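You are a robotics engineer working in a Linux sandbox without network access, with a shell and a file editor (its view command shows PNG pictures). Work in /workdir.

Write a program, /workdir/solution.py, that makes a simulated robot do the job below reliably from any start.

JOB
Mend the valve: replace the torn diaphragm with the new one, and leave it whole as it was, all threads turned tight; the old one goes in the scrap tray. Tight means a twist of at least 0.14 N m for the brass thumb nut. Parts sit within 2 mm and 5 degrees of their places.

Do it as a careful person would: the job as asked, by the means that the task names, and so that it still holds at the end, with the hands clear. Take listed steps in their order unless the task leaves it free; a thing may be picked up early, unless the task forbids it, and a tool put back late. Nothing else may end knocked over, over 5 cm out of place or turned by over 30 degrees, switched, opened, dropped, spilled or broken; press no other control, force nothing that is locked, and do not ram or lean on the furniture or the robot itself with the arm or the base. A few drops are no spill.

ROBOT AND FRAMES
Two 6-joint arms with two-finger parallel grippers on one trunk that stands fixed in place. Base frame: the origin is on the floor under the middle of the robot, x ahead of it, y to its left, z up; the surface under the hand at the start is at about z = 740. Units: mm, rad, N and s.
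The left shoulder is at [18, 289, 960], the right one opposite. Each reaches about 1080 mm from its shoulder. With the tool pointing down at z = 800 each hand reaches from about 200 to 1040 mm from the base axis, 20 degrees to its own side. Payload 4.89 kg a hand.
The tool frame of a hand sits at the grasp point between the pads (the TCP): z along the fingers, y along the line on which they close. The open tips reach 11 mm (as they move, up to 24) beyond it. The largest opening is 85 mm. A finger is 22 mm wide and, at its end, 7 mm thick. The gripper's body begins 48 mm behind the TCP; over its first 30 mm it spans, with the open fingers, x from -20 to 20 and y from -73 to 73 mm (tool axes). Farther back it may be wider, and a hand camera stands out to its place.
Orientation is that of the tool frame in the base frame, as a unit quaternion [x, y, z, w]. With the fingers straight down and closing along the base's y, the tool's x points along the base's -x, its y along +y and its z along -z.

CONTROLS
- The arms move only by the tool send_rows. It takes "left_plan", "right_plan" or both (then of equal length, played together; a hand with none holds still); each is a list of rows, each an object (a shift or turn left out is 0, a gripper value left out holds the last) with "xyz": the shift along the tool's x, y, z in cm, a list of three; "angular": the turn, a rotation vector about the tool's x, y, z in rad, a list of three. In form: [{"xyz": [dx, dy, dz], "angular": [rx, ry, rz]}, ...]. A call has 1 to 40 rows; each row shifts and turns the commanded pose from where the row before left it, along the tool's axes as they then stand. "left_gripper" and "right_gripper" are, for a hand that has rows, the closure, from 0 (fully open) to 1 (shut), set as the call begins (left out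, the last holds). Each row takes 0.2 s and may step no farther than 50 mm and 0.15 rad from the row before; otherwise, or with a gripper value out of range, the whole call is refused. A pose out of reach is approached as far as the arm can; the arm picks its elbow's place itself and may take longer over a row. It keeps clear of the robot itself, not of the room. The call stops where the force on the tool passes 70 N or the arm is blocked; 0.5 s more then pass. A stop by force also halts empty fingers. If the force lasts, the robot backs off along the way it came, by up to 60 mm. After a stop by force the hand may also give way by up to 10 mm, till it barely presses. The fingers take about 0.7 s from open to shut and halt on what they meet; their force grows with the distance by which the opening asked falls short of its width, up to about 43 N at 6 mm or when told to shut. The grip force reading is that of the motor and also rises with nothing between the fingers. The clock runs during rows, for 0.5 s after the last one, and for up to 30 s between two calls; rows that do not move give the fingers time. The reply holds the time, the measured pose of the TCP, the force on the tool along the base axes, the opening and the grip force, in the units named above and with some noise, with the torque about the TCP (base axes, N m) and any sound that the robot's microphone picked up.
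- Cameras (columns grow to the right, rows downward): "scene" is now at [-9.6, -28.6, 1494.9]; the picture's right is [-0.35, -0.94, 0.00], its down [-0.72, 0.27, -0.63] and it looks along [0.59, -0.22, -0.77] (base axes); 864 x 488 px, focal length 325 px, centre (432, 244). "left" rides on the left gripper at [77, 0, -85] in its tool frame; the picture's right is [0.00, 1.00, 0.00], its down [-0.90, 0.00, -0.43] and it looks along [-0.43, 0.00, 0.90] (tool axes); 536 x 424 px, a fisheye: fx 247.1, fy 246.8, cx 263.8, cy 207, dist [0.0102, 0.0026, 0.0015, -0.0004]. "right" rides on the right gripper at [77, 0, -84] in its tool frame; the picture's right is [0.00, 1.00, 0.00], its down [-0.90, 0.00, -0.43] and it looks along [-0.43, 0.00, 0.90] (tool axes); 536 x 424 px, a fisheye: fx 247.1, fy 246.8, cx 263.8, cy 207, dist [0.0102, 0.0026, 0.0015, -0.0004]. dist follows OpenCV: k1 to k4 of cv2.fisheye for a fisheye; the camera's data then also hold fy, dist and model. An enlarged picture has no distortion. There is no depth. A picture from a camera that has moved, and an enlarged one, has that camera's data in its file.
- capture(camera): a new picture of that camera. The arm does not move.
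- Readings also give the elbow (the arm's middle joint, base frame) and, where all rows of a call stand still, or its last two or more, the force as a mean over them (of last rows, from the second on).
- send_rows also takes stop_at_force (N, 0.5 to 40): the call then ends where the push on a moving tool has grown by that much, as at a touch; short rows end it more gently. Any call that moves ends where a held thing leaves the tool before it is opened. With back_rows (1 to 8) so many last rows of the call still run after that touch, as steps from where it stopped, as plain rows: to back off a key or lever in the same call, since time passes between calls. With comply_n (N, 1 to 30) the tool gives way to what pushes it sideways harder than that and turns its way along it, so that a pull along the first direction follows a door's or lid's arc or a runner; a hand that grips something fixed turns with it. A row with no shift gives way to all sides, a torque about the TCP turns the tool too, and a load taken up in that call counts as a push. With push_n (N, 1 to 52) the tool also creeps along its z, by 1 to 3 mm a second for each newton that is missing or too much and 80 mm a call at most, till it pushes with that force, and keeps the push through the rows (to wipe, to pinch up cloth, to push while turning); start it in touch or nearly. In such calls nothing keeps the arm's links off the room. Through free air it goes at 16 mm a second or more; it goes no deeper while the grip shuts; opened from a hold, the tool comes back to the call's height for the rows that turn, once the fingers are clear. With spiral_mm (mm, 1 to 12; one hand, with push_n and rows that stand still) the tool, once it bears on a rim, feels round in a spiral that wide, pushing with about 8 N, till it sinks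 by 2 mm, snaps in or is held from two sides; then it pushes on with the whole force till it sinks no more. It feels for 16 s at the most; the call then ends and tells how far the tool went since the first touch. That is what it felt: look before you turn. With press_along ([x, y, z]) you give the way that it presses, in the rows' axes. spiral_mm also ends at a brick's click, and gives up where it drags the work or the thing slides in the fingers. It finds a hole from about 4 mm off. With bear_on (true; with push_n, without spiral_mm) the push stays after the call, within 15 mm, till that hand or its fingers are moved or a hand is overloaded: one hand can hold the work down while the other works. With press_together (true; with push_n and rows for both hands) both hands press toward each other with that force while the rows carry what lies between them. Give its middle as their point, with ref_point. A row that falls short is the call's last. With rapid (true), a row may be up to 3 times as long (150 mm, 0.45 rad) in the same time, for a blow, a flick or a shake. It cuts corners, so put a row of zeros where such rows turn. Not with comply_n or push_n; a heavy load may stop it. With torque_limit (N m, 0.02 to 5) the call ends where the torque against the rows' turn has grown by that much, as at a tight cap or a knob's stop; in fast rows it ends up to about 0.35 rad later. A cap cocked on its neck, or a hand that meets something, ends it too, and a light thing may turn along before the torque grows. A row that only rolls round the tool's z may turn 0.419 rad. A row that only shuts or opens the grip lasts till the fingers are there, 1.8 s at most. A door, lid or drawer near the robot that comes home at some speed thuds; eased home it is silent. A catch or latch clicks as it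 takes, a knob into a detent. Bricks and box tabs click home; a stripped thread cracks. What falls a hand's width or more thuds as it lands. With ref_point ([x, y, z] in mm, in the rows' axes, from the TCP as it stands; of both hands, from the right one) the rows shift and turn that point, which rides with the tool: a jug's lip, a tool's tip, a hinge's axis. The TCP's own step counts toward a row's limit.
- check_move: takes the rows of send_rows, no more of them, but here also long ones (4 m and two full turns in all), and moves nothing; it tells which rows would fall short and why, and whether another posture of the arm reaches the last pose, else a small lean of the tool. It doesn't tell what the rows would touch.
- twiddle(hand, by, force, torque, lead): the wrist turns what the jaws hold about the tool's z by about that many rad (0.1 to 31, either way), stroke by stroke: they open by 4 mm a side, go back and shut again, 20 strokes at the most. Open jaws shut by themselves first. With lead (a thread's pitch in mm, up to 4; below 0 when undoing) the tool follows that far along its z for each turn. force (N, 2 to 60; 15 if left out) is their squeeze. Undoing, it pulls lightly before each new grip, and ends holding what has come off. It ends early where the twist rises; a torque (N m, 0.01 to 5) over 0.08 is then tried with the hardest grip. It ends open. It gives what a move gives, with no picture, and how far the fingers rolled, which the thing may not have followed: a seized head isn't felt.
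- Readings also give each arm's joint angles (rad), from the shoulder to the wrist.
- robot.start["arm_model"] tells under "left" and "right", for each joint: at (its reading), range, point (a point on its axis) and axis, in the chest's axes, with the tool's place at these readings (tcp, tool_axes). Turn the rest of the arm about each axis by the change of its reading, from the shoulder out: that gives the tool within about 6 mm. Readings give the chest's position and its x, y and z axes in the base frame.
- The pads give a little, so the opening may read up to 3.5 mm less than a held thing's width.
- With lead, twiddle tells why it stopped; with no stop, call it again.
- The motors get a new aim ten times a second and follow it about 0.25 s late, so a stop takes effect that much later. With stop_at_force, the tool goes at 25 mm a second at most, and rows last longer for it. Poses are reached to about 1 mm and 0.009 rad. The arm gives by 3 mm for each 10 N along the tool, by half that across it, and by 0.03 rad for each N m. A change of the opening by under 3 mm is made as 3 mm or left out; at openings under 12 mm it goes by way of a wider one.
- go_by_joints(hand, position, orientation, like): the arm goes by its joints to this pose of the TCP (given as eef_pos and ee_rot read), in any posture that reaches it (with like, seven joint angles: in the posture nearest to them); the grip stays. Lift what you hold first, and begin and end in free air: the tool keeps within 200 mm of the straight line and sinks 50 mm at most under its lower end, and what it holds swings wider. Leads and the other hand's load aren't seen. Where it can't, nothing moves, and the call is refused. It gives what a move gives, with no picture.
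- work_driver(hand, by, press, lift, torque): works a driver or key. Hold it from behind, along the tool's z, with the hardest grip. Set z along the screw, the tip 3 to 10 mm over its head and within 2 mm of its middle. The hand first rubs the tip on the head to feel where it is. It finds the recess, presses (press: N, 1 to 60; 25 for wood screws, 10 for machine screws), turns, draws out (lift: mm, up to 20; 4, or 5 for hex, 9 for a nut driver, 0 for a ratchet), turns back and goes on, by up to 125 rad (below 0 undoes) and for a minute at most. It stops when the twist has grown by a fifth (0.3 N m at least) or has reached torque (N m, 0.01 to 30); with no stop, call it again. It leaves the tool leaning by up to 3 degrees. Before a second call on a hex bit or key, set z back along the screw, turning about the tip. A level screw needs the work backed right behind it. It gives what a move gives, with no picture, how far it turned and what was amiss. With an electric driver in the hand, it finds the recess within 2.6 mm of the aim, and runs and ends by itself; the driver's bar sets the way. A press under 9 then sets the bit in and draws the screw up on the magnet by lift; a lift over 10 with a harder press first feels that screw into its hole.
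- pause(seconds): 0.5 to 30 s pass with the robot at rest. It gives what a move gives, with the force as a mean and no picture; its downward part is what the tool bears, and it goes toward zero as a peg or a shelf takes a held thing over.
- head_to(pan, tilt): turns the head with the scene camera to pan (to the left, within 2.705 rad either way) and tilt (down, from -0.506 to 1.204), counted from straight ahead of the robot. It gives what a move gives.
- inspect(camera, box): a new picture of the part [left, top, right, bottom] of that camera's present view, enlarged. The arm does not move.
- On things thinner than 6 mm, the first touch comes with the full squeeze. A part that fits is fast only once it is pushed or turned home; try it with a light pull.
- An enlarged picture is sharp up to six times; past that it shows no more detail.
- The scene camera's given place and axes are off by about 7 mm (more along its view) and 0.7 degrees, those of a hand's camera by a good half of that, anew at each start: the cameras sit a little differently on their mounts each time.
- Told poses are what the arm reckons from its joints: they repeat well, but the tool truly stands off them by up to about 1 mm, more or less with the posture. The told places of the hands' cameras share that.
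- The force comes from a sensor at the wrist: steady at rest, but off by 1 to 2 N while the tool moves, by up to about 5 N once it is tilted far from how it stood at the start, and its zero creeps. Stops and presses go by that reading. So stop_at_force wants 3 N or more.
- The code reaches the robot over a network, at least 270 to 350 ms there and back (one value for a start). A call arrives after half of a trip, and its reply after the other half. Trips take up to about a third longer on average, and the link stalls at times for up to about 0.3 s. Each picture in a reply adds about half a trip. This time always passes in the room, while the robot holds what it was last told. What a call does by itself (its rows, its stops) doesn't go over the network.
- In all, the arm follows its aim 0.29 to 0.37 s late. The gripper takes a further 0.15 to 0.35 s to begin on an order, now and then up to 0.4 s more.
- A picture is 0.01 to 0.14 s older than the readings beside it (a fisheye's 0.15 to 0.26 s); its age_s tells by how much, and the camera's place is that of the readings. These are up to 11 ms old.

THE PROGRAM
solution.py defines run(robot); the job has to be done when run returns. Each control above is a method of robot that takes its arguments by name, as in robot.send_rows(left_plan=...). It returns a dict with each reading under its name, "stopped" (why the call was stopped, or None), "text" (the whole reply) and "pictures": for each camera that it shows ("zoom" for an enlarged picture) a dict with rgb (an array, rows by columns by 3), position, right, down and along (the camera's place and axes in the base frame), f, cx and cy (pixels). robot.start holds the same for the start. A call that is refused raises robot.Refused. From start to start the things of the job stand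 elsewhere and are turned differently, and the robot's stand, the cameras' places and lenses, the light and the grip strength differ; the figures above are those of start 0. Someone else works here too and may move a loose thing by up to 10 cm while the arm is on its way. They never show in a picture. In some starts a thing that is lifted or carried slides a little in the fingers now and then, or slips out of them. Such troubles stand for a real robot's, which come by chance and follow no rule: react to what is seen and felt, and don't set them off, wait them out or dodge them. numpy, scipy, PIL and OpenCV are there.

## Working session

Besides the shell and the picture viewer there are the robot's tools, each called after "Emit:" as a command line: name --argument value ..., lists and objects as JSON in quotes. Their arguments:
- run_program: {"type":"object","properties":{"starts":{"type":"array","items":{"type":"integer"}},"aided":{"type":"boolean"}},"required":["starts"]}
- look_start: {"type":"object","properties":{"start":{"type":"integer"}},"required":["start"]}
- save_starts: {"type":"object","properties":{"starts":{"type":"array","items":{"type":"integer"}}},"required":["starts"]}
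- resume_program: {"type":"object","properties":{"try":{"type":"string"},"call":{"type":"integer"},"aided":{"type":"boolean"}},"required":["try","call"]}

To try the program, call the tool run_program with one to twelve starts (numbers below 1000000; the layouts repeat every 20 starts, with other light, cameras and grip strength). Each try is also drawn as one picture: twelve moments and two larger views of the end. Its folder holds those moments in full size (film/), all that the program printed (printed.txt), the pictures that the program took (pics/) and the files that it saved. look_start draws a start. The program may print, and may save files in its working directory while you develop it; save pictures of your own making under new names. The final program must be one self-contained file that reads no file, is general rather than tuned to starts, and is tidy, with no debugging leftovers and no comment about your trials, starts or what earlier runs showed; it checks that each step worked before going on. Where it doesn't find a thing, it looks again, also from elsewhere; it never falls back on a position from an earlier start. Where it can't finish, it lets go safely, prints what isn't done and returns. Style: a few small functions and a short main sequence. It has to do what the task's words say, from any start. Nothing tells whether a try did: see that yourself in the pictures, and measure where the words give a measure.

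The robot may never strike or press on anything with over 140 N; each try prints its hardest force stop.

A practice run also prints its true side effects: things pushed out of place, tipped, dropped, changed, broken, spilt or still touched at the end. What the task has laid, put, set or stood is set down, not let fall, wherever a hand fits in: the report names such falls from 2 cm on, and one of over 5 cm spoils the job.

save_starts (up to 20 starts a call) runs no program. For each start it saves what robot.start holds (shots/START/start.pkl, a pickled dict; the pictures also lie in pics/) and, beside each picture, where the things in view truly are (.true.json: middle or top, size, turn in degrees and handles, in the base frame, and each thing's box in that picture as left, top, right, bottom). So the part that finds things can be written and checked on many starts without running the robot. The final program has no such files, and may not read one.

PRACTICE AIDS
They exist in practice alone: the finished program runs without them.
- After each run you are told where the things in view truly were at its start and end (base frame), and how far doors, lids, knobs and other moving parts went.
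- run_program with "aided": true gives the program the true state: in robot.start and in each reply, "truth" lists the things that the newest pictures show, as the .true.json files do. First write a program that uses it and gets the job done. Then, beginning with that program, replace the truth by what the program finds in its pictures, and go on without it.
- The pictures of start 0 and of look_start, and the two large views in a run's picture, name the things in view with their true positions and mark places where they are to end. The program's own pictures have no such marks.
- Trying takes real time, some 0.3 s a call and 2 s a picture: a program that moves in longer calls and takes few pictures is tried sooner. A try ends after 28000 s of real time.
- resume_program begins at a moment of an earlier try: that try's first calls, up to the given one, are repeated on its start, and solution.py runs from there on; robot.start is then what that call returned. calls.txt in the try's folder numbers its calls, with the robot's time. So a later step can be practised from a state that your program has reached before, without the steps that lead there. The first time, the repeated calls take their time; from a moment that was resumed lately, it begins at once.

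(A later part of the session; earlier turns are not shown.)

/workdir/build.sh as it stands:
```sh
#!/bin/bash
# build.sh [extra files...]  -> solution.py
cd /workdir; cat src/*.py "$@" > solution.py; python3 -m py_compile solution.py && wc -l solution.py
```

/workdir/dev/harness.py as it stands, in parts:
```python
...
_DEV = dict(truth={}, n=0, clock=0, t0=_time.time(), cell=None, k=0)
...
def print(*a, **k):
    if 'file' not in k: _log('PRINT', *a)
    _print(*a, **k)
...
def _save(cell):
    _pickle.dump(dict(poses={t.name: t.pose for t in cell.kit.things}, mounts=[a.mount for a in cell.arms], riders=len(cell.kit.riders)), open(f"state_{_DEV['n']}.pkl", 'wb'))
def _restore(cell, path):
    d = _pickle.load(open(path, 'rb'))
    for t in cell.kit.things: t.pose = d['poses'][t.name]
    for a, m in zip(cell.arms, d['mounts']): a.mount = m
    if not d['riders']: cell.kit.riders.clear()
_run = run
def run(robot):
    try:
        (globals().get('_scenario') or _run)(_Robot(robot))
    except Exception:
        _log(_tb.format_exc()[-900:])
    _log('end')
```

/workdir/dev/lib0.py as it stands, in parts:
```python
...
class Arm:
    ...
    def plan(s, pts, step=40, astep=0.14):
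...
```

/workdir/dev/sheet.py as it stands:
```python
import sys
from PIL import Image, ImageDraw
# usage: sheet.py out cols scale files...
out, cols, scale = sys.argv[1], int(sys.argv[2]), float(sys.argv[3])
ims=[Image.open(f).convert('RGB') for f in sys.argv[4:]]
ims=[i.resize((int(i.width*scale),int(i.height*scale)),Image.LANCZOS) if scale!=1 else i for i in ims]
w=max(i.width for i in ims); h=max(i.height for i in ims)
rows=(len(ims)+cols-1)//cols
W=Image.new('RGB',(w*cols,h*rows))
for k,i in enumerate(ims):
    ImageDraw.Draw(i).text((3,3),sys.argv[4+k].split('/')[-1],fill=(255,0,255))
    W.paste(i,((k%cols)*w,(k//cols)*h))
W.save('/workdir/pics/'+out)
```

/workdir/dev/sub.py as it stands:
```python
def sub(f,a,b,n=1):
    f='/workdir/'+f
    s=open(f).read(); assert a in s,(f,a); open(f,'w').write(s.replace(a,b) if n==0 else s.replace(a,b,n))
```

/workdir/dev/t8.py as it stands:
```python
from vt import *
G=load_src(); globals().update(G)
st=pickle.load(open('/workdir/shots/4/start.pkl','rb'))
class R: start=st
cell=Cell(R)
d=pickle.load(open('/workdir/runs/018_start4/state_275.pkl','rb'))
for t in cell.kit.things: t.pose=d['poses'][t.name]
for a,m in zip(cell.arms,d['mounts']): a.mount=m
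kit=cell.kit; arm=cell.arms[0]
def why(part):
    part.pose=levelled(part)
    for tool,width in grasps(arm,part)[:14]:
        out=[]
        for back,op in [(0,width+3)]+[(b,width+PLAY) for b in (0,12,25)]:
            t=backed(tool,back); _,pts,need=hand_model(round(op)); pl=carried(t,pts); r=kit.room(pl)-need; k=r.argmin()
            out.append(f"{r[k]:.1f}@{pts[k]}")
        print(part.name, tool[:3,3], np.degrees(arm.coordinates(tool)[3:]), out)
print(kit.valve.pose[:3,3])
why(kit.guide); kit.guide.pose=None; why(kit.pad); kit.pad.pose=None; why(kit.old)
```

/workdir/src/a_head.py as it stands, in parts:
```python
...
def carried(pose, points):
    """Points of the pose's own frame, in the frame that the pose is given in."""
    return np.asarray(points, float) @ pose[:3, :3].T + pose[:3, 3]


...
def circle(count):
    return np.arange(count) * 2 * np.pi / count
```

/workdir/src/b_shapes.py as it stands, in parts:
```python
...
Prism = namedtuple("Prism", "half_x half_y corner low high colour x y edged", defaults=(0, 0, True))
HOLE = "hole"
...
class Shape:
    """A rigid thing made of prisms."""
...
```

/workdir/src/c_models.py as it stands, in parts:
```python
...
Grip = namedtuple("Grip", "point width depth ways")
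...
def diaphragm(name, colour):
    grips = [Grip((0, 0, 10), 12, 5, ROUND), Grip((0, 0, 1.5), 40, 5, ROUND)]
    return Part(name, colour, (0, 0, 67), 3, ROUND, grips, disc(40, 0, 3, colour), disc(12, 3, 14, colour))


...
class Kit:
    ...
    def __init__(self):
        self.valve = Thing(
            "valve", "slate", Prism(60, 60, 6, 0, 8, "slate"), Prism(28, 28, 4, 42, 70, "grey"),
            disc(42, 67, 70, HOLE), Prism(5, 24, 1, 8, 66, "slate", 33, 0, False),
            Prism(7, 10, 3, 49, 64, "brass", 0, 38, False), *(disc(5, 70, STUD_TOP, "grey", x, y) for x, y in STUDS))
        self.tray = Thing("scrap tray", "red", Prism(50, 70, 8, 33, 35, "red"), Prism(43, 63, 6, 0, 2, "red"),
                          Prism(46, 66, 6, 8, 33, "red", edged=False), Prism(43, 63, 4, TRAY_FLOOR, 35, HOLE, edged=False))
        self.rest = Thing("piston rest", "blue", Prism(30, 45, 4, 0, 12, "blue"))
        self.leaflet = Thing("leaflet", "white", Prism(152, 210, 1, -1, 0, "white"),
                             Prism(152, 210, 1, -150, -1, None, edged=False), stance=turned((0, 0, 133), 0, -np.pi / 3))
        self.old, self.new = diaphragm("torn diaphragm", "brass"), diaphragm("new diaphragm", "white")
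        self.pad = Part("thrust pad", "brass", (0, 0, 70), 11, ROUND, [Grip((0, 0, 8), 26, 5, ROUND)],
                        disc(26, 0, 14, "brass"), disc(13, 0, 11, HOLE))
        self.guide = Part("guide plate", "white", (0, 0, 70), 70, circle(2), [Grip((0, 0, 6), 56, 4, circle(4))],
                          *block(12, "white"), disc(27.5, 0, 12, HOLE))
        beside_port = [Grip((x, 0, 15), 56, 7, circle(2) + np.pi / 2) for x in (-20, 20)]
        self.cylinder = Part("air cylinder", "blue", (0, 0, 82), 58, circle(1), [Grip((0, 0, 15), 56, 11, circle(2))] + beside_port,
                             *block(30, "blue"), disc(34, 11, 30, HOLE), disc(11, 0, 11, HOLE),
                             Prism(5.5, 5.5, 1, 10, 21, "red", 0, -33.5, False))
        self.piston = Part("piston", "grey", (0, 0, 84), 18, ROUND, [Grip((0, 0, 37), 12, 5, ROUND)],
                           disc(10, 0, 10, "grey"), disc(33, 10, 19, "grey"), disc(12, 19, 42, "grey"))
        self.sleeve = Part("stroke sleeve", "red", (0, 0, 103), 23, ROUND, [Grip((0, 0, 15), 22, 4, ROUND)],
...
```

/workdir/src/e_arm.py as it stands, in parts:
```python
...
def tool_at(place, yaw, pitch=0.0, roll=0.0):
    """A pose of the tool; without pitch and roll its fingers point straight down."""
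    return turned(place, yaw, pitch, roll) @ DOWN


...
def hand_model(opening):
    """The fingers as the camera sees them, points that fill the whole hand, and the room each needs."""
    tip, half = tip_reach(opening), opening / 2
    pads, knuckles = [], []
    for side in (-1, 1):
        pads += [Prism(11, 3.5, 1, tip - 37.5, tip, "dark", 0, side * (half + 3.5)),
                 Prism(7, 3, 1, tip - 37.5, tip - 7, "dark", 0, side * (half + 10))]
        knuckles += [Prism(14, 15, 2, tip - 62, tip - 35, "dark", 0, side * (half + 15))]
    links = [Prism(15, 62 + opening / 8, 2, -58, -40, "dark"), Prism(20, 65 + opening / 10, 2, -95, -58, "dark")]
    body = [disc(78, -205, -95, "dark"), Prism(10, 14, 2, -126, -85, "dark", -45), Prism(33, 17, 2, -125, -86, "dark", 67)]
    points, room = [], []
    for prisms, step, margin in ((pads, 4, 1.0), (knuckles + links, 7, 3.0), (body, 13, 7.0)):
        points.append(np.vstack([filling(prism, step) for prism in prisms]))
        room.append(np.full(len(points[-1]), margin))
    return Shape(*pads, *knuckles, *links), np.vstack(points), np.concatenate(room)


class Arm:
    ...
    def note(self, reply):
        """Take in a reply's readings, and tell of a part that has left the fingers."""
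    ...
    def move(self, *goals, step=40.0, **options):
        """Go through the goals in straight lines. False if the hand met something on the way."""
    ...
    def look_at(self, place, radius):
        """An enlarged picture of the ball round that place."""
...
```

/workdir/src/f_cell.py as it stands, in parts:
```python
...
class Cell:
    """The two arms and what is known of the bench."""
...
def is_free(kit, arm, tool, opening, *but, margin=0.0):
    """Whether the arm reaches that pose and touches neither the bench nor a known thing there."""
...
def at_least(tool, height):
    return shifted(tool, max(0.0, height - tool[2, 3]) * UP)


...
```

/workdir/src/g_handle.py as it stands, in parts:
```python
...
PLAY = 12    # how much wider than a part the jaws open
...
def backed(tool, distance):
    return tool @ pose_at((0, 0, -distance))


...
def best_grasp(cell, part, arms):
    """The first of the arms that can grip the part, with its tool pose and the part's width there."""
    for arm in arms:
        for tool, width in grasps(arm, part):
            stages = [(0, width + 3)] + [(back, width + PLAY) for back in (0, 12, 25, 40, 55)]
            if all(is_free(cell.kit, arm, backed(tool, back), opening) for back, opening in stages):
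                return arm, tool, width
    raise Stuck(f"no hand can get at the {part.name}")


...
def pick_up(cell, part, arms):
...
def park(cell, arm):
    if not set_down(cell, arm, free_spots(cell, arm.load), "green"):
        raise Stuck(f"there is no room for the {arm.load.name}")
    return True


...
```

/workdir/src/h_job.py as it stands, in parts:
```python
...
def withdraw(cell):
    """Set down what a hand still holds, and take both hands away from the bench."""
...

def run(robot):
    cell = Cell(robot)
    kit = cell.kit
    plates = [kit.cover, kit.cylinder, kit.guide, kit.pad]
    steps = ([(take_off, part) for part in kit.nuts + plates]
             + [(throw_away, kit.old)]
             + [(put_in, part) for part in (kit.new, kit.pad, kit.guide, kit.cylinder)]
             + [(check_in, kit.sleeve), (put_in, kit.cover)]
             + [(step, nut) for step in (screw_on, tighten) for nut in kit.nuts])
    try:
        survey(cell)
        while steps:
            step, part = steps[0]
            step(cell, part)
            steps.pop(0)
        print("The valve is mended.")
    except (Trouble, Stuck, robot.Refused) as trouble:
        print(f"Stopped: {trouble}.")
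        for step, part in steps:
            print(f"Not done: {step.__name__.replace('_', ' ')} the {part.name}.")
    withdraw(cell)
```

View /workdir/pics/a.png

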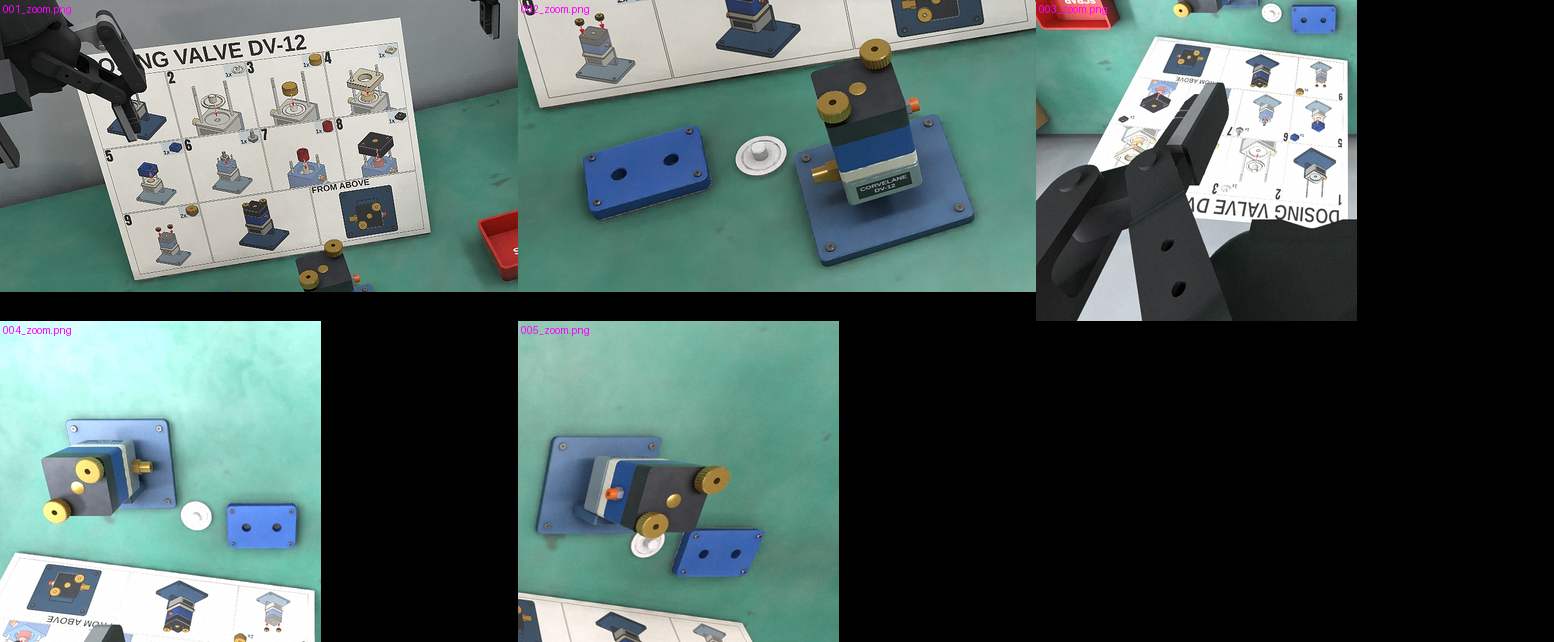

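```bash
cd /workdir/dev && cat > p1.py <<'E'
from sub import sub
sub('src/e_arm.py','''        knuckles += [Prism(14, 15, 2, tip - 62, tip - 35, "dark", 0, side * (half + 15))]
    links = [Prism(15, 62 + opening / 8, 2, -58, -40, "dark"), Prism(20, 65 + opening / 10, 2, -95, -58, "dark")]
''','''        links += [Prism(14, 15, 2, tip - 62, tip - 35, "dark", 0, side * (half + 15)),
                  Prism(15, 26 - half / 8, 2, -58, -40, "dark", 0, side * (37 + 0.4 * half))]
''')
sub('src/e_arm.py','pads, knuckles = [], []','pads, links = [], [Prism(20, 65 + opening / 10, 2, -95, -58, "dark")]')
sub('src/e_arm.py','(knuckles + links, 7, 3.0)','(links, 7, 2.0)')
sub('src/e_arm.py','Shape(*pads, *knuckles, *links)','Shape(*pads, *links)')
sub('src/c_models.py','[Grip((0, 0, 6), 56, 4, circle(4))]','[Grip((0, 0, 7), 56, 4, circle(4))]')
sub('src/g_handle.py','''            stages = [(0, width + 3)] + [(back, width + PLAY) for back in (0, 12, 25, 40, 55)]
            if all(is_free(cell.kit, arm, backed(tool, back), opening) for back, opening in stages):
''','''            if (all(is_free(cell.kit, arm, backed(tool, back), width + PLAY) for back in (0, 12, 25, 40, 55))
                    and is_free(cell.kit, arm, tool, width, part)):
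''')
sub('src/h_job.py','''def run(robot):
    cell = Cell(robot)
    kit = cell.kit
    plates = [kit.cover, kit.cylinder, kit.guide, kit.pad]
    steps = ([(take_off, part) for part in kit.nuts + plates]
             + [(throw_away, kit.old)]
             + [(put_in, part) for part in (kit.new, kit.pad, kit.guide, kit.cylinder)]
             + [(check_in, kit.sleeve), (put_in, kit.cover)]
             + [(step, nut) for step in (screw_on, tighten) for nut in kit.nuts])
    try:
''','''def plan(kit):
    """The leaflet's steps backwards, and then forwards with the new diaphragm."""
    return ([(take_off, part) for part in (*kit.nuts, kit.cover, kit.cylinder, kit.guide, kit.pad)]
            + [(throw_away, kit.old)]
            + [(put_in, part) for part in (kit.new, kit.pad, kit.guide, kit.cylinder)]
            + [(check_in, kit.sleeve), (put_in, kit.cover)]
            + [(step, nut) for step in (screw_on, tighten) for nut in kit.nuts])


def run(robot):
    cell = Cell(robot)
    steps = plan(cell.kit)
    try:
''')
sub('dev/harness.py','''riders=len(cell.kit.riders)), open''','''riders=len(cell.kit.riders), start=_DEV['start']), open''')
sub('dev/harness.py','''_run = run
''','''def _resume(robot, path, start=None):
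    d = _pickle.load(open(path, 'rb'))
    robot.start = _DEV['start'] = d.get('start') or _pickle.load(open(f'/workdir/shots/{start}/start.pkl', 'rb'))
    cell = Cell(robot); _restore(cell, path)
    r = robot.pause(seconds=0.5)
    for a in cell.arms: a.note(r)
    return cell
def _steps(cell, a, b=None):
    for step, part in plan(cell.kit)[a:b]: step(cell, part)
_run = run
''')
sub('dev/harness.py','''    try:
        (globals()''','''    _DEV['start'] = dict(robot.start)
    try:
        (globals()''')
E
python3 p1.py && python3 t8.py 2>&1 | cut -c1-200 | awk 'NR<=3 || (NR>=16&&NR<=18) || (NR>=30&&NR<=32)'
cat > s_r.py <<'E'
_DEV['dump']=True
def _scenario(robot):
    cell=_resume(robot,'/workdir/runs/018_start4/state_275.pkl',4)
    _DEV['n']=276
    _steps(cell,4)
    withdraw(cell)
E
cd .. && ./build.sh dev/harness.py dev/s_r.py; sed -n 270,280p runs/018_start4/calls.txt
```

```text
[620.05 -50.11 739.54]
guide plate [620.05 -50.11 832.27] [0.44 0.   0.  ] ['0.5@[-11.    29.5   11.58]', '5.0@[-11.   -34.     5.58]', '5.0@[-11.   -34.    16.83]', '11.3@[-14.   -34.   -31.67]']
guide plate [620.05 -50.11 832.27] [-89.56   0.     0.  ] ['0.5@[  0.   -29.5   11.58]', '5.0@[-11.   -34.     5.58]', '5.0@[-11.   -34.    16.83]', '11.3@[ 14.   -34.   -31.67]']
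thrust pad [620.05 -50.11 836.18] [-30.   0.   0.] ['0.5@[  0.   -14.5   12.19]', '3.0@[-11.  -26.   22.6]', '5.0@[  0.   -19.    18.85]', '12.6@[-14.   -19.   -32.65]']
thrust pad [620.05 -50.11 836.18] [-15.   0.   0.] ['0.5@[  0.   -14.5   12.19]', '3.0@[-11.  -26.   22.6]', '5.0@[  0.   -19.    18.85]', '6.5@[ 14.   19.  -25.9]']
thrust pad [620.05 -50.11 836.18] [-45.   0.   0.] ['0.5@[  0.   -14.5   12.19]', '3.0@[-11.  -26.   22.6]', '5.0@[  0.   -19.    18.85]', '14.0@[ -7.33 -26.    22.6 ]']
torn diaphragm [620.05 -50.11 835.59] [-30.   0.   0.] ['0.5@[ 0.   -7.5  16.54]', '1.3@[-11.   -19.    23.75]', '5.0@[  0.   -12.    23.75]', '8.6@[-14.   -12.   -24.75]']
torn diaphragm [620.05 -50.11 835.59] [-15.   0.   0.] ['0.5@[ 0.   -7.5  16.54]', '1.3@[-11.   -19.    23.75]', '5.0@[-14.   -12.   -38.25]', '5.0@[-14.   -12.   -24.75]']
torn diaphragm [620.05 -50.11 835.59] [-45.   0.   0.] ['0.5@[ 0.   -7.5  16.54]', '1.3@[-11.   -19.    23.75]', '5.0@[  0.   -12.    23.75]', '13.0@[ 14.  -12.  -31.5]']
1454 solution.py
270 565.7 s send_rows
271 566.9 s send_rows
272 568.7 s send_rows
273 570.2 s send_rows
274 570.6 s capture
275 571.2 s inspect
276 577.1 s send_rows
277 577.6 s capture
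278 578.2 s inspect
279 582.0 s send_rows
280 583.2 s send_rows
```

Emit:
resume_program --try "018_start4" --call 275 --aided true

```text
start 4: the program ran to its end; ended at 1018 s after 286 calls; force stops 0; side effects: none; picture: runs/019_start4/film.png
truly, at the start (base frame, mm): new diaphragm middle [713.0, -16.0, 747.0], turned -118.0 degrees; guide plate middle [620.0, -50.0, 816.0], turned -90.0 degrees; air cylinder middle [620.0, -56.0, 837.0], turned -90.0 degrees; valve cover middle [620.0, -50.0, 862.0], turned -90.0 degrees; brass thumb nut middle [601.0, -31.0, 879.0], turned -90.0 degrees; brass thumb nut middle [639.0, -69.0, 879.0], turned -90.0 degrees; scrap top [670.0, -350.0, 744.0], turned -90.0 degrees; scrap tray middle [670.0, -350.0, 757.0], turned -90.0 degrees; leaflet middle [862.0, 45.0, 873.0], turned -91.0 degrees
truly, at the end (base frame, mm): new diaphragm middle [713.0, -16.0, 747.0], turned -118.0 degrees; brass thrust pad middle [460.0, -109.0, 747.0], turned -90.0 degrees; guide plate middle [581.0, -190.0, 746.0], turned -89.0 degrees; air cylinder middle [461.0, 24.0, 755.0], turned -90.0 degrees; valve piston middle [460.0, 30.0, 761.0], turned -90.0 degrees; stroke sleeve middle [460.0, 30.0, 768.0], turned -90.0 degrees; valve cover middle [560.0, 90.0, 750.0], turned -90.0 degrees; brass thumb nut middle [500.0, -51.0, 747.0], turned -121.0 degrees; brass thumb nut middle [520.0, -130.0, 747.0], turned -81.0 degrees; torn diaphragm middle [480.0, -189.0, 747.0], turned -90.0 degrees; scrap top [670.0, -350.0, 744.0], turned -90.0 degrees; scrap tray middle [670.0, -350.0, 757.0], turned -90.0 degrees; leaflet middle [862.0, 45.0, 873.0], turned -91.0 degrees
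```

```bash
cd /workdir && cut -c1-230 runs/019_start4/log.txt
```

```text
[ 276   573s   569r] grasp guide plate left [620.05 -50.11 832.27] [0.44 0.   0.  ] 56
[ 279   577s   575r] confirm guide plate 1 at [619.38 -50.12 815.54] tilt 0.0 yaw 0.9 | err [-0.62 -0.12 -0.46] tilt 0 yaw -90.0 True agree [0.87 0.8 ] ov1
[ 287   594s   593r] hold guide plate [ 0.    0.   16.73] lean 0.0  err [-0.12  0.4   0.21] tilt 1 yaw -89.0 False agree [0.77 0.32] ov2
[ 289   602s   599r]    call send_rows left [ 580.1 -190.5  762.9] F [0.4, -0.7, 1.5] o 56.2 stopped in row 9 (left hand): the force on the tool changed by as much 
[ 289   602s   599r] lower guide plate 0.17 xy [ 0.05 -0.39] F [ 0.4 -0.7  1.5]
[ 294   606s   605r] confirm guide plate 1 at [ 580.2  -190.07  746.  ] tilt 0.0 yaw 1.3 | err [-0.8  -0.07  0.  ] tilt 0 yaw -89.0 True agree [0.91 0.87] ov3
[ 294   606s   605r] ===== take_off guide plate at [ 580.2  -190.07  746.  ] tilt 0.0 yaw 1.3 | err [-0.8  -0.07  0.  ] tilt 0 yaw -89.0
[ 294   606s   605r] grasp thrust pad left [620.05 -50.11 836.18] [-30.   0.   0.] 26
[ 297   610s   610r] confirm thrust pad 1 at [619.71 -49.79 816.54] tilt 0.0 yaw -0.2 | err [-0.29  0.21 -0.46] tilt 0 yaw -90.0 True agree [0.92 1.  ] ov4
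[ 305   626s   628r] hold thrust pad [-1.75 -0.18 21.5 ] lean 0.6  err [ 0.84 -0.57 -1.84] tilt 1 yaw -90.0 True agree [0.81 0.77] ov5
[ 307   634s   635r]    call send_rows left [ 459.3 -109.1  766.5] F [-0.1, 1.0, 1.2] o 25.6 stopped in row 11 (left hand): the force on the tool changed by as muc 
[ 307   634s   635r] lower thrust pad -2.02 xy [0.48 0.09] F [-0.1  1.   1.2]
[ 312   639s   641r] confirm thrust pad 1 at [ 459.59 -109.17  747.  ] tilt 0.0 yaw -1.8 | err [-0.41 -0.17  0.  ] tilt 0 yaw -90.0 True agree [0.87 0.89] ov6
[ 312   639s   641r] ===== take_off thrust pad at [ 459.59 -109.17  747.  ] tilt 0.0 yaw -1.8 | err [-0.41 -0.17  0.  ] tilt 0 yaw -90.0
[ 312   639s   641r] grasp torn diaphragm right [620.05 -50.11 835.59] [-15.   0.   0.] 12
[ 316   652s   651r] confirm torn diaphragm 1 at [620.47 -51.48 813.54] tilt 0.0 yaw -0.3 | err [ 0.47 -1.48 -0.46] tilt 0 yaw -90.0 True agree [0.93 0.96] ov7
[ 326   671s   671r] hold torn diaphragm [ 0.36 -0.96 21.13] lean -0.2  err [-0.41 -1.08  0.18] tilt 1 yaw -91.0 True agree [0.81 0.51] ov8
[ 328   679s   677r]    call send_rows right [ 480.1 -188.9  768.3] F [0.1, -0.8, 0.5] o 11.5 stopped in row 7 (right hand): the force on the tool changed by as muc 
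[ 328   679s   677r] lower torn diaphragm 0.17 xy [-0.47  0.36] F [ 0.1 -0.8  0.5]
[ 333   683s   683r] confirm torn diaphragm 1 at [ 479.93 -190.1   747.  ] tilt 0.0 yaw -0.2 | err [-0.07 -1.1   0.  ] tilt 0 yaw -91.0 True agree [0.99 0.98] ov9
[ 333   683s   683r] grasp torn diaphragm right [ 479.93 -190.1   769.05] [15.  0.  0.] 12
[ 336   687s   687r] confirm torn diaphragm 1 at [ 479.94 -190.3   747.  ] tilt 0.0 yaw -0.1 | err [-0.06 -1.3   0.  ] tilt 0 yaw -91.0 True agree [0.96 0.98] ov10
[ 347   703s   700r] hold torn diaphragm [ 0.38 -1.01 21.26] lean -0.1  err [-0.48 -0.81  0.6 ] tilt 1 yaw -91.0 True agree [0.81 0.62] ov11
[ 349   710s   707r]    call send_rows right [ 480.5 -188.5  768.6] F [-0.1, -0.2, -0.2] o 11.5 stopped in row 8 (right hand): the force on the tool changed by as muc 
[ 349   710s   707r] lower torn diaphragm 0.34 xy [0.37 0.55] F [-0.1 -0.2 -0.2]
[ 354   714s   712r] confirm torn diaphragm 1 at [ 480.25 -189.53  747.  ] tilt 0.0 yaw -0.7 | err [ 0.25 -1.53  0.  ] tilt 0 yaw -91.0 True agree [0.98 0.98] ov12
[ 354   714s   713r] grasp torn diaphragm right [ 480.25 -189.53  769.05] [15.  0.  0.] 12
[ 357   717s   716r] confirm torn diaphragm 1 at [ 480.16 -189.58  747.  ] tilt 0.0 yaw -0.1 | err [ 0.16 -1.58  0.  ] tilt 0 yaw -91.0 True agree [0.96 0.98] ov13
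[ 368   733s   733r] hold torn diaphragm [ 0.13 -1.04 21.35] lean 0.5  err [ 0.02 -1.28  0.7 ] tilt 1 yaw -91.0 True agree [0.81 0.55] ov14
[ 370   740s   739r]    call send_rows right [ 480.3 -189.2  768.9] F [0.8, -0.7, -0.4] o 11.5 stopped in row 7 (right hand): the force on the tool changed by as muc 
[ 370   740s   739r] lower torn diaphragm 0.55 xy [ 0.23 -0.17] F [ 0.8 -0.7 -0.4]
[ 375   744s   744r] confirm torn diaphragm 1 at [ 480.28 -190.49  747.  ] tilt 0.0 yaw -0.0 | err [ 0.28 -1.49  0.  ] tilt 0 yaw -90.0 True agree [0.98 0.99] ov15
[ 375   744s   745r] grasp torn diaphragm right [ 480.28 -190.49  769.05] [15.  0.  0.] 12
[ 378   748s   748r] confirm torn diaphragm 1 at [ 480.48 -190.42  747.  ] tilt 0.0 yaw -0.3 | err [ 0.48 -1.42  0.  ] tilt 0 yaw -90.0 True agree [0.98 0.98] ov16
[ 386   759s   761r] hold torn diaphragm [-0.1  -1.01 21.35] lean 0.5  err [-0.4  -1.    0.53] tilt 1 yaw -90.0 True agree [0.8  0.63] ov17
[ 388   766s   767r]    call send_rows right [ 479.9 -188.9  768.9] F [-0.1, -0.6, 0.8] o 11.5 stopped in row 7 (right hand): the force on the tool changed by as muc 
[ 388   766s   767r] lower torn diaphragm 0.55 xy [0.02 0.21] F [-0.1 -0.6  0.8]
[ 393   771s   773r] confirm torn diaphragm 1 at [ 480.37 -189.97  747.  ] tilt 0.0 yaw -0.4 | err [ 0.37 -0.97  0.  ] tilt 0 yaw -90.0 True agree [0.98 0.98] ov18
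[ 393   771s   773r] grasp torn diaphragm right [ 480.37 -189.97  769.05] [15.  0.  0.] 12
[ 396   774s   777r] confirm torn diaphragm 1 at [ 480.21 -189.71  747.  ] tilt 0.0 yaw 0.1 | err [ 0.21 -0.71  0.  ] tilt 0 yaw -90.0 True agree [0.97 0.98] ov19
[ 407   790s   793r] hold torn diaphragm [-0.72 -0.97 21.88] lean 0.1  err [-0.   -0.55  0.7 ] tilt 0 yaw -90.0 True agree [0.81 0.54] ov20
[ 409   798s   799r]    call send_rows right [ 479.1 -189.   769.3] F [-0.2, 1.1, -0.2] o 11.5 stopped in row 9 (right hand): the force on the tool changed by as muc 
[ 409   798s   799r] lower torn diaphragm 0.42 xy [-0.01  0.36] F [-0.2  1.1 -0.2]
[ 414   802s   805r] confirm torn diaphragm 1 at [ 479.71 -190.    747.  ] tilt 0.0 yaw 0.1 | err [-0.29 -1.    0.  ] tilt 0 yaw -90.0 True agree [0.97 0.99] ov21
[ 414   802s   805r] grasp torn diaphragm right [ 479.71 -190.    769.05] [15.  0.  0.] 12
[ 417   805s   808r] confirm torn diaphragm 1 at [ 479.6  -189.84  747.  ] tilt 0.0 yaw -0.2 | err [-0.4  -0.84  0.  ] tilt 0 yaw -90.0 True agree [0.96 0.98] ov22
[ 428   821s   824r] hold torn diaphragm [-0.14 -1.   20.99] lean 0.4  err [ 0.38 -0.58  0.95] tilt 0 yaw -90.0 True agree [0.85 0.56] ov23
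[ 430   829s   830r]    call send_rows right [ 480.4 -189.6  768.3] F [-0.3, -0.7, 0.5] o 11.5 stopped in row 9 (right hand): the force on the tool changed by as muc 
[ 430   829s   830r] lower torn diaphragm 0.31 xy [ 0.6  -0.46] F [-0.3 -0.7  0.5]
[ 435   833s   836r] confirm torn diaphragm 1 at [ 480.79 -190.65  747.  ] tilt 0.0 yaw -0.4 | err [ 0.79 -0.65  0.  ] tilt 0 yaw -90.0 True agree [0.99 0.98] ov24
[ 435   833s   836r] grasp torn diaphragm right [ 480.79 -190.65  769.05] [15.  0.  0.] 12
[ 438   836s   839r] confirm torn diaphragm 1 at [ 480.67 -190.59  747.  ] tilt 0.0 yaw -0.2 | err [ 0.67 -0.59  0.  ] tilt 0 yaw -90.0 True agree [0.97 0.99] ov25
[ 449   852s   856r] hold torn diaphragm [ 0.36 -0.98 21.99] lean 0.5  err [-0.13 -0.9   0.76] tilt 0 yaw -90.0 True agree [0.86 0.63] ov26
[ 451   859s   862r]    call send_rows right [ 480.7 -189.7  769.4] F [-0.2, -0.3, -0.1] o 11.5 stopped in row 8 (right hand): the force on the tool changed by as muc 
[ 451   859s   862r] lower torn diaphragm 0.41 xy [ 0.38 -0.67] F [-0.2 -0.3 -0.1]
[ 456   864s   868r] confirm torn diaphragm 1 at [ 480.51 -190.89  747.  ] tilt 0.0 yaw -0.3 | err [ 0.51 -0.89  0.  ] tilt 0 yaw -90.0 True agree [0.98 0.98] ov27
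[ 456   864s   868r] grasp torn diaphragm right [ 480.51 -190.89  769.05] [15.  0.  0.] 12
[ 459   867s   872r] confirm torn diaphragm 1 at [ 480.57 -190.62  747.  ] tilt 0.0 yaw -0.0 | err [ 0.57 -0.62  0.  ] tilt 0 yaw -90.0 True agree [0.97 0.98] ov28
[ 470   882s   888r] hold torn diaphragm [-0.26 -1.01 21.57] lean -0.2  err [ 0.08 -0.51  1.13] tilt 0 yaw -90.0 True agree [0.78 0.55] ov29
[ 472   890s   895r]    call send_rows right [ 479.7 -190.1  769.1] F [-0.6, -0.8, 0.4] o 11.5 stopped in row 8 (right hand): the force on the tool changed by as muc 
[ 472   890s   895r] lower torn diaphragm 0.53 xy [ 0.24 -0.87] F [-0.6 -0.8  0.4]
[ 477   894s   901r] confirm torn diaphragm 1 at [ 480.6  -190.99  747.  ] tilt 0.0 yaw 0.1 | err [ 0.6  -0.99  0.  ] tilt 0 yaw -90.0 True agree [0.97 0.98] ov30
[ 477   894s   901r] grasp torn diaphragm right [ 480.6  -190.99  769.05] [15.  0.  0.] 12
[ 480   898s   905r] confirm torn diaphragm 1 at [ 480.31 -191.14  747.  ] tilt 0.0 yaw -0.3 | err [ 0.31 -1.14  0.  ] tilt 0 yaw -90.0 True agree [0.97 0.98] ov31
[ 491   913s   922r] hold torn diaphragm [-0.52 -0.99 22.14] lean 1.0  err [ 0.07 -0.71 -0.08] tilt 0 yaw -90.0 True agree [0.86 0.56] ov32
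[ 493   921s   928r]    call send_rows right [ 480.  -188.8  769.2] F [-0.1, -0.4, 0.4] o 11.5 stopped in row 7 (right hand): the force on the tool changed by as muc 
[ 493   921s   928r] lower torn diaphragm 0.05 xy [0.35 0.4 ] F [-0.1 -0.4  0.4]
[ 498   925s   933r] confirm torn diaphragm 1 at [ 480.24 -189.9   747.  ] tilt 0.0 yaw -0.3 | err [ 0.24 -0.9   0.  ] tilt 0 yaw -90.0 True agree [0.97 0.97] ov33
[ 498   925s   933r] grasp torn diaphragm right [ 480.24 -189.9   769.05] [15.  0.  0.] 12
[ 501   928s   937r] confirm torn diaphragm 1 at [ 480.29 -189.8   747.  ] tilt 0.0 yaw -0.3 | err [ 0.29 -0.8   0.  ] tilt 0 yaw -90.0 True agree [0.97 0.97] ov34
[ 512   944s   953r] hold torn diaphragm [-0.57 -0.98 22.17] lean 1.2  err [ 0.05 -1.17 -0.04] tilt 0 yaw -90.0 True agree [0.85 0.54] ov35
[ 514   951s   959r]    call send_rows right [ 479.6 -188.9  769. ] F [-0.6, -0.3, 0.3] o 11.5 stopped in row 9 (right hand): the force on the tool changed by as muc 
[ 514   951s   959r] lower torn diaphragm -0.18 xy [-0.09  0.3 ] F [-0.6 -0.3  0.3]
[ 519   956s   965r] confirm torn diaphragm 1 at [ 479.62 -190.04  747.  ] tilt 0.0 yaw -0.3 | err [ 0.62 -1.04  0.  ] tilt 0 yaw -90.0 True agree [0.98 0.98] ov36
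[ 519   956s   965r] grasp torn diaphragm right [ 479.62 -190.04  769.05] [15.  0.  0.] 12
[ 522   959s   968r] confirm torn diaphragm 1 at [ 479.56 -190.07  747.  ] tilt 0.0 yaw -0.2 | err [ 0.56 -1.07  0.  ] tilt 0 yaw -90.0 True agree [0.96 0.98] ov37
[ 533   975s   985r] hold torn diaphragm [ 0.03 -1.03 21.2 ] lean 0.4  err [-0.44 -1.56  1.52] tilt 0 yaw -90.0 True agree [0.85 0.56] ov38
[ 535   982s   992r]    call send_rows right [ 480.4 -188.9  769.1] F [0.1, -1.3, 0.0] o 11.5 stopped in row 8 (right hand): the force on the tool changed by as muc 
[ 535   982s   992r] lower torn diaphragm 0.90 xy [0.45 0.18] F [ 0.1 -1.3  0. ]
[ 540   986s   998r] confirm torn diaphragm 1 at [ 480.64 -190.17  747.  ] tilt 0.0 yaw -0.4 | err [ 0.64 -1.17  0.  ] tilt 0 yaw -90.0 True agree [0.98 0.98] ov39
[ 540   986s   998r] grasp torn diaphragm right [ 480.64 -190.17  769.05] [15.  0.  0.] 12
[ 543   989s  1002r] confirm torn diaphragm 1 at [ 480.75 -190.07  747.  ] tilt 0.0 yaw -0.1 | err [ 0.75 -1.07  0.  ] tilt 0 yaw -90.0 True agree [0.96 0.98] ov40
[ 554  1005s  1018r] hold torn diaphragm [-0.2  -0.96 22.01] lean -0.1  err [ 0.22 -0.91  1.26] tilt 1 yaw -90.0 True agree [0.84 0.56] ov41
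[ 556  1012s  1024r]    call send_rows right [ 479.4 -188.7  769.4] F [-0.2, -1.1, 0.3] o 11.5 stopped in row 9 (right hand): the force on the tool changed by as muc 
[ 556  1012s  1024r] lower torn diaphragm 0.39 xy [-0.18  0.54] F [-0.2 -1.1  0.3]
[ 561  1016s  1030r] confirm torn diaphragm 1 at [ 479.95 -189.93  747.  ] tilt 0.0 yaw -0.3 | err [-0.05 -0.93  0.  ] tilt 0 yaw -90.0 True agree [0.97 0.98] ov42
[ 561  1016s  1030r] throw_away raised the torn diaphragm does not get to its place
[ 561  1016s  1030r] Traceback (most recent call last):
  File "solution.py", line 1445, in run
    (globals().get('_scenario') or _run)(_Robot(robot))
    ~~~~~~~~~~~~~~~~~~~~~~~~~~~~~~~~~~~~^^^^^^^^^^^^^^^
  File "solution.py", line 1453, in _scenario
    _steps(cell,4)
    ~~~~~~^^^^^^^^
  File "solution.py", line 1440, in _steps
    for step, part in plan(cell.kit)[a:b]: step(cell, part)
                                           ~~~~^^^^^^^^^^^^
  File "solution.py", line 1401, in g
    try: r = f(*a, **k)
             ~^^^^^^^^^
  File "solution.py", line 1307, in throw_away
    bring(cell, part, scrap, is_scrapped, arms)
    ~~~~~^^^^^^^^^^^^^^^^^^^^^^^^^^^^^^^^^^^^^^
  File "solution.py", line 1194, in bring
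    raise Stuck(f"the {part.name} does not get to its place")
<run_path>.Stuck: the torn diaphragm does not get to its place

[ 561  1016s  1030r] end
```

```bash
cd /workdir && python3 dev/sheet.py a.png 5 0.7 runs/019_start4/ov_00[1-9]_*.jpg && python3 -c "
from PIL import Image; print(Image.open('pics/a.png').size)"
```

```text
(1875, 750)
```

View /workdir/pics/a.png

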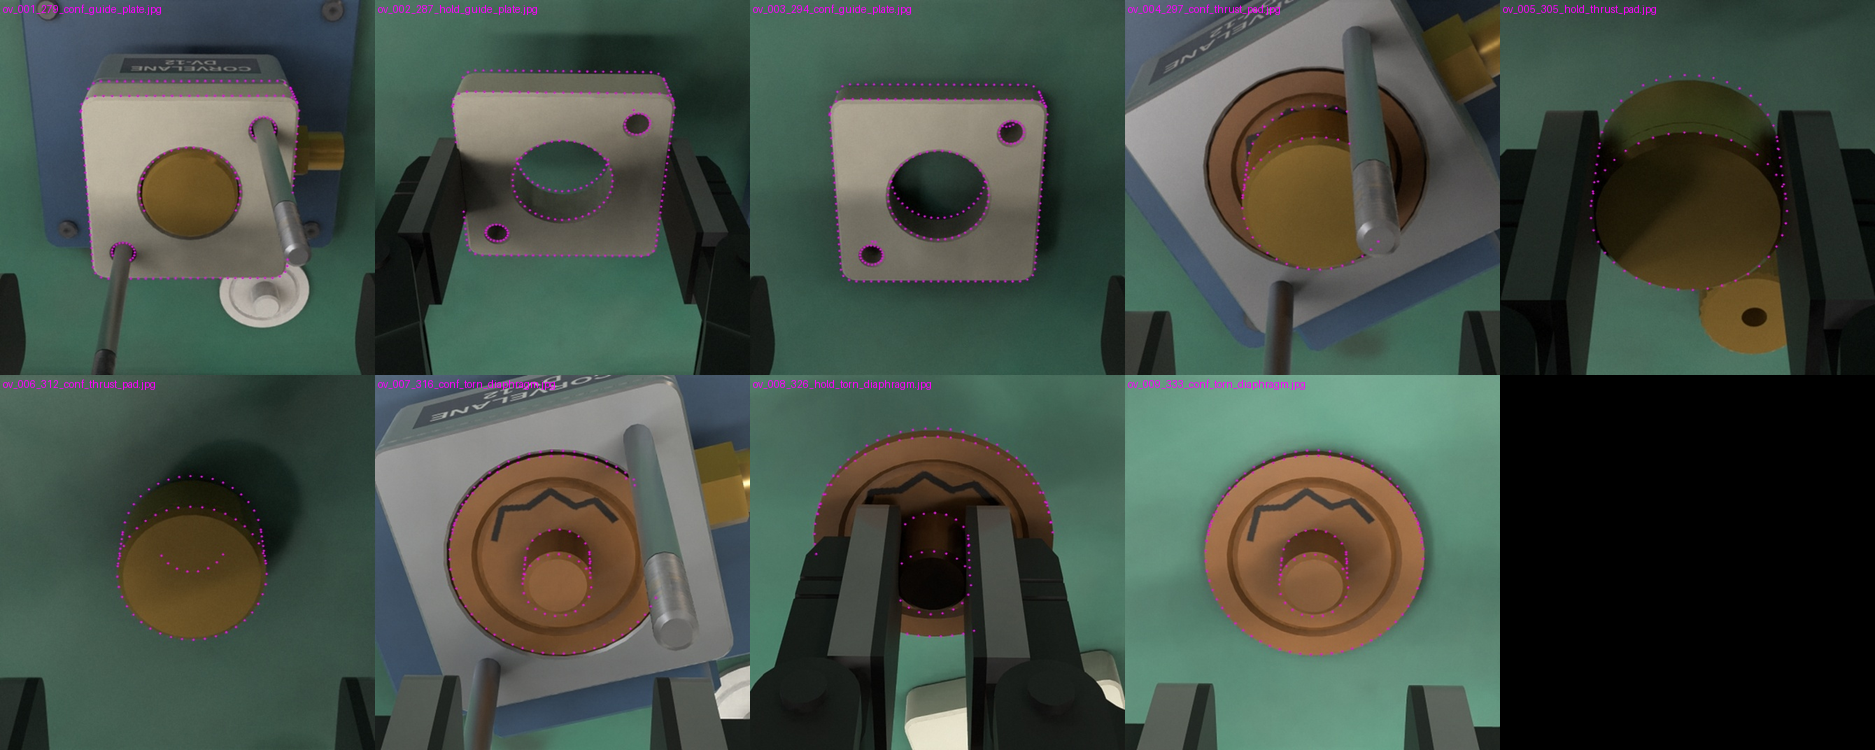

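```bash
cd /workdir && python3 - <<'E'
import pickle,glob
seen={}
for f in sorted(glob.glob('runs/019_start4/dump_*.pkl')+glob.glob('runs/018_start4/dump_*.pkl')):
    d=pickle.load(open(f,'rb'))
    for t in d[-1]:
        seen.setdefault(t['name'],t)
for k,t in seen.items(): print({a:b for a,b in t.items() if a not in('box','boxes')})
E
python3 - <<'E'
from PIL import Image
ims=[Image.open('/workdir/runs/019_start4/'+f) for f in ['ov_004_297_conf_thrust_pad.jpg']]
print(ims[0].size)
E
ls runs/019_start4/pics | head -30
```

```text
{'name': 'new diaphragm', 'centre': [713.0, -16.0, 747.0], 'size': [40.0, 40.0, 14.0], 'yaw': -118.0, 'tilt': 0, 'foot_top_z': [740.0, 754.0]}
{'name': 'guide plate', 'centre': [620.0, -50.0, 816.0], 'size': [56.0, 56.0, 12.0], 'yaw': -90.0, 'tilt': 0, 'foot_top_z': [810.0, 822.0]}
{'name': 'air cylinder', 'centre': [620.0, -56.0, 837.0], 'size': [67.0, 56.0, 30.0], 'yaw': -90.0, 'tilt': 0, 'foot_top_z': [822.0, 852.0]}
{'name': 'valve cover', 'centre': [620.0, -50.0, 862.0], 'size': [56.0, 56.0, 20.0], 'yaw': -90.0, 'tilt': 0, 'foot_top_z': [852.0, 872.0]}
{'name': 'brass thumb nut', 'centre': [601.0, -31.0, 879.0], 'size': [22.0, 22.0, 15.0], 'yaw': -90.0, 'tilt': 0, 'foot_top_z': [872.0, 887.0]}
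{'name': 'scrap', 'top': [670.0, -350.0, 744.0], 'size': [122.0, 82.0], 'yaw': -90.0}
{'name': 'leaflet', 'centre': [862.0, 45.0, 873.0], 'size': [420.0, 193.0, 265.0], 'yaw': -91.0, 'tilt': 0, 'foot_top_z': [740.0, 1005.0]}
{'name': 'scrap tray', 'centre': [670.0, -350.0, 757.0], 'size': [140.0, 100.0, 35.0], 'yaw': -90.0, 'tilt': 0, 'foot_top_z': [740.0, 775.0]}
{'name': 'valve piston', 'centre': [620.0, -50.0, 845.0], 'size': [33.0, 33.0, 42.0], 'yaw': -90.0, 'tilt': 0, 'foot_top_z': [824.0, 866.0]}
{'name': 'stroke sleeve', 'centre': [620.0, -50.0, 852.0], 'size': [22.0, 22.0, 19.0], 'yaw': -90.0, 'tilt': 0, 'foot_top_z': [843.0, 862.0]}
{'name': 'brass thrust pad', 'centre': [620.0, -50.0, 817.0], 'size': [26.0, 26.0, 14.0], 'yaw': -90.0, 'tilt': 0, 'foot_top_z': [810.0, 824.0]}
{'name': 'torn diaphragm', 'centre': [620.0, -50.0, 814.0], 'size': [40.0, 40.0, 14.0], 'yaw': -90.0, 'tilt': 0, 'foot_top_z': [807.0, 821.0]}
(536, 536)
317_zoom.json
317_zoom.png
320_left.json
320_left.png
321_zoom.json
321_zoom.png
328_left.json
328_left.png
329_left.json
329_left.png
330_zoom.json
330_zoom.png
336_left.json
336_left.png
337_zoom.json
337_zoom.png
339_left.json
339_left.png
340_zoom.json
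340_zoom.png
347_left.json
347_left.png
348_left.json
348_left.png
349_zoom.json
349_zoom.png
355_left.json
355_left.png
356_zoom.json
356_zoom.png
```

```bash
cd /workdir/dev && cat > p2.py <<'E'
from sub import sub
sub('src/c_models.py','TRAY_FLOOR, 35, HOLE','TRAY_FLOOR, 150, HOLE')
E
python3 p2.py; ls ../runs/019_start4/state*; sed -n '310,335p' ../runs/019_start4/calls.txt | tr '\n' ';'
cat > s_r.py <<'E'
def _scenario(robot):
    cell=_resume(robot,'/workdir/runs/019_start4/state_312.pkl')
    kit=cell.kit; L,R=cell.arms
    for part in (kit.nuts[0],kit.pad,kit.guide,kit.cover,kit.cylinder,kit.old):
        pick_up(cell,part,[L])
        L.move(at_least(L.pose,950))
        out=[]
        P=np.array([560,-20,950.])
        L.move(tool_at(P+(0,0,20),0))
        R.move(tool_at(P+(0,-200,60),np.pi/2,-0.6), tool_at(P+(0,-110,15),np.pi/2,-0.87))
        poses=[tool_at(P+(0,0,20),np.pi/2*0,0), tool_at(P+(0,0,20),-np.pi/2,0), tool_at(P+(0,20,15),-np.pi/2,-0.6)]
        if part is not kit.cylinder: poses.append(tool_at(P+(0,20,0),-np.pi/2,-1.3))
        for t in poses:
            L.move(t)
            v=R.look_at(carried(L.pose@L.hold,part.shape.middle),part.shape.radius+8)
            out.append((v.picture,v.pose,L.pose@L.hold))
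            cv2.imwrite(f"m_{part.name.replace(' ','_')}_{len(out)}.png",v.picture['rgb'][...,::-1])
        _pickle.dump(out,open(f"m_{part.name.replace(' ','_')}.pkl",'wb'))
        R.move(tool_at(P+(0,-250,80),np.pi/2,-0.3),R.home)
        L.move(tool_at(P+(0,0,20),0))
        park(cell,L)
    withdraw(cell)
E
cd .. && ./build.sh dev/harness.py dev/s_r.py
```

```text
../runs/019_start4/state_294.pkl
../runs/019_start4/state_312.pkl
310 638.6 s send_rows;311 639.0 s capture;312 639.7 s inspect;313 646.2 s send_rows;314 652.2 s send_rows;315 652.6 s capture;316 653.2 s inspect;317 656.9 s send_rows;318 658.2 s send_rows;319 659.4 s send_rows;320 660.6 s send_rows;321 663.0 s send_rows;322 667.4 s send_rows;323 671.4 s send_rows;324 671.9 s capture;325 672.4 s capture;326 673.0 s inspect;327 676.6 s send_rows;328 679.0 s send_rows;329 680.2 s send_rows;330 681.9 s send_rows;331 683.2 s send_rows;332 683.6 s capture;333 684.2 s inspect;334 687.1 s send_rows;335 687.5 s capture;1470 solution.py
```

Emit:
resume_program --try "019_start4" --call 312 --aided true

```text
start 4: the program ran to its end; ended at 1049 s after 227 calls; force stops 0; side effects: none; picture: runs/020_start4/film.png
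truly, at the start (base frame, mm): new diaphragm middle [713.0, -16.0, 747.0], turned -118.0 degrees; guide plate middle [620.0, -50.0, 816.0], turned -90.0 degrees; air cylinder middle [620.0, -56.0, 837.0], turned -90.0 degrees; valve cover middle [620.0, -50.0, 862.0], turned -90.0 degrees; brass thumb nut middle [601.0, -31.0, 879.0], turned -90.0 degrees; brass thumb nut middle [639.0, -69.0, 879.0], turned -90.0 degrees; scrap top [670.0, -350.0, 744.0], turned -90.0 degrees; scrap tray middle [670.0, -350.0, 757.0], turned -90.0 degrees; leaflet middle [862.0, 45.0, 873.0], turned -91.0 degrees
truly, at the end (base frame, mm): new diaphragm middle [713.0, -16.0, 747.0], turned -118.0 degrees; brass thrust pad middle [460.0, -110.0, 747.0], turned -39.0 degrees; guide plate middle [580.0, -190.0, 746.0], turned -90.0 degrees; air cylinder middle [465.0, 30.0, 755.0], turned 0.0 degrees; valve piston middle [459.0, 30.0, 761.0], turned 0.0 degrees; stroke sleeve middle [459.0, 30.0, 768.0], turned 0.0 degrees; valve cover middle [560.0, 90.0, 750.0], turned -90.0 degrees; brass thumb nut middle [499.0, -50.0, 747.0], turned -91.0 degrees; brass thumb nut middle [520.0, -130.0, 747.0], turned -81.0 degrees; torn diaphragm middle [480.0, -190.0, 747.0], turned -59.0 degrees; scrap top [670.0, -350.0, 744.0], turned -90.0 degrees
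```

```bash
cd /workdir && grep -E "PRINT|raised|Trace|call" runs/020_start4/log.txt | cut -c1-200; python3 dev/sheet.py a.png 4 0.75 runs/020_start4/m_front*.png runs/020_start4/m_thrust*.png runs/020_start4/m_torn*.png; cp pics/a.png pics/b.png;  python3 dev/sheet.py a.png 4 0.75 runs/020_start4/m_guide*.png runs/020_start4/m_cover*.png runs/020_start4/m_air*.png
```

```text
[  34   701s   142r]    call send_rows left [498.7 -50.3 766.4] F [0.9, 0.3, 1.4] o 22.0 stopped in row 11 (left hand): the force on the tool changed by as muc 
[  72   768s   222r]    call send_rows left [ 458.8 -109.8  766.6] F [0.2, 0.2, 1.5] o 25.6 stopped in row 11 (left hand): the force on the tool changed by as muc 
[ 110   835s   297r]    call send_rows left [ 580.1 -189.7  763. ] F [0.2, -0.6, 1.9] o 56.2 stopped in row 9 (left hand): the force on the tool changed by as much 
[ 147   898s   376r]    call send_rows left [560.4  90.  762.8] F [0.0, -0.2, 1.5] o 56.2 stopped in row 10 (left hand): the force on the tool changed by as muc 
[ 182   963s   478r]    call send_rows left [458.9  30.4 764.6] F [1.0, -0.3, -1.1] o 56.2 stopped in row 8 (left hand): the force on the tool changed by as much 
[ 220  1035s   551r]    call send_rows left [ 479.7 -190.4  769.6] F [0.3, -1.1, 1.8] o 11.9 stopped in row 10 (left hand): the force on the tool changed by as muc 
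```

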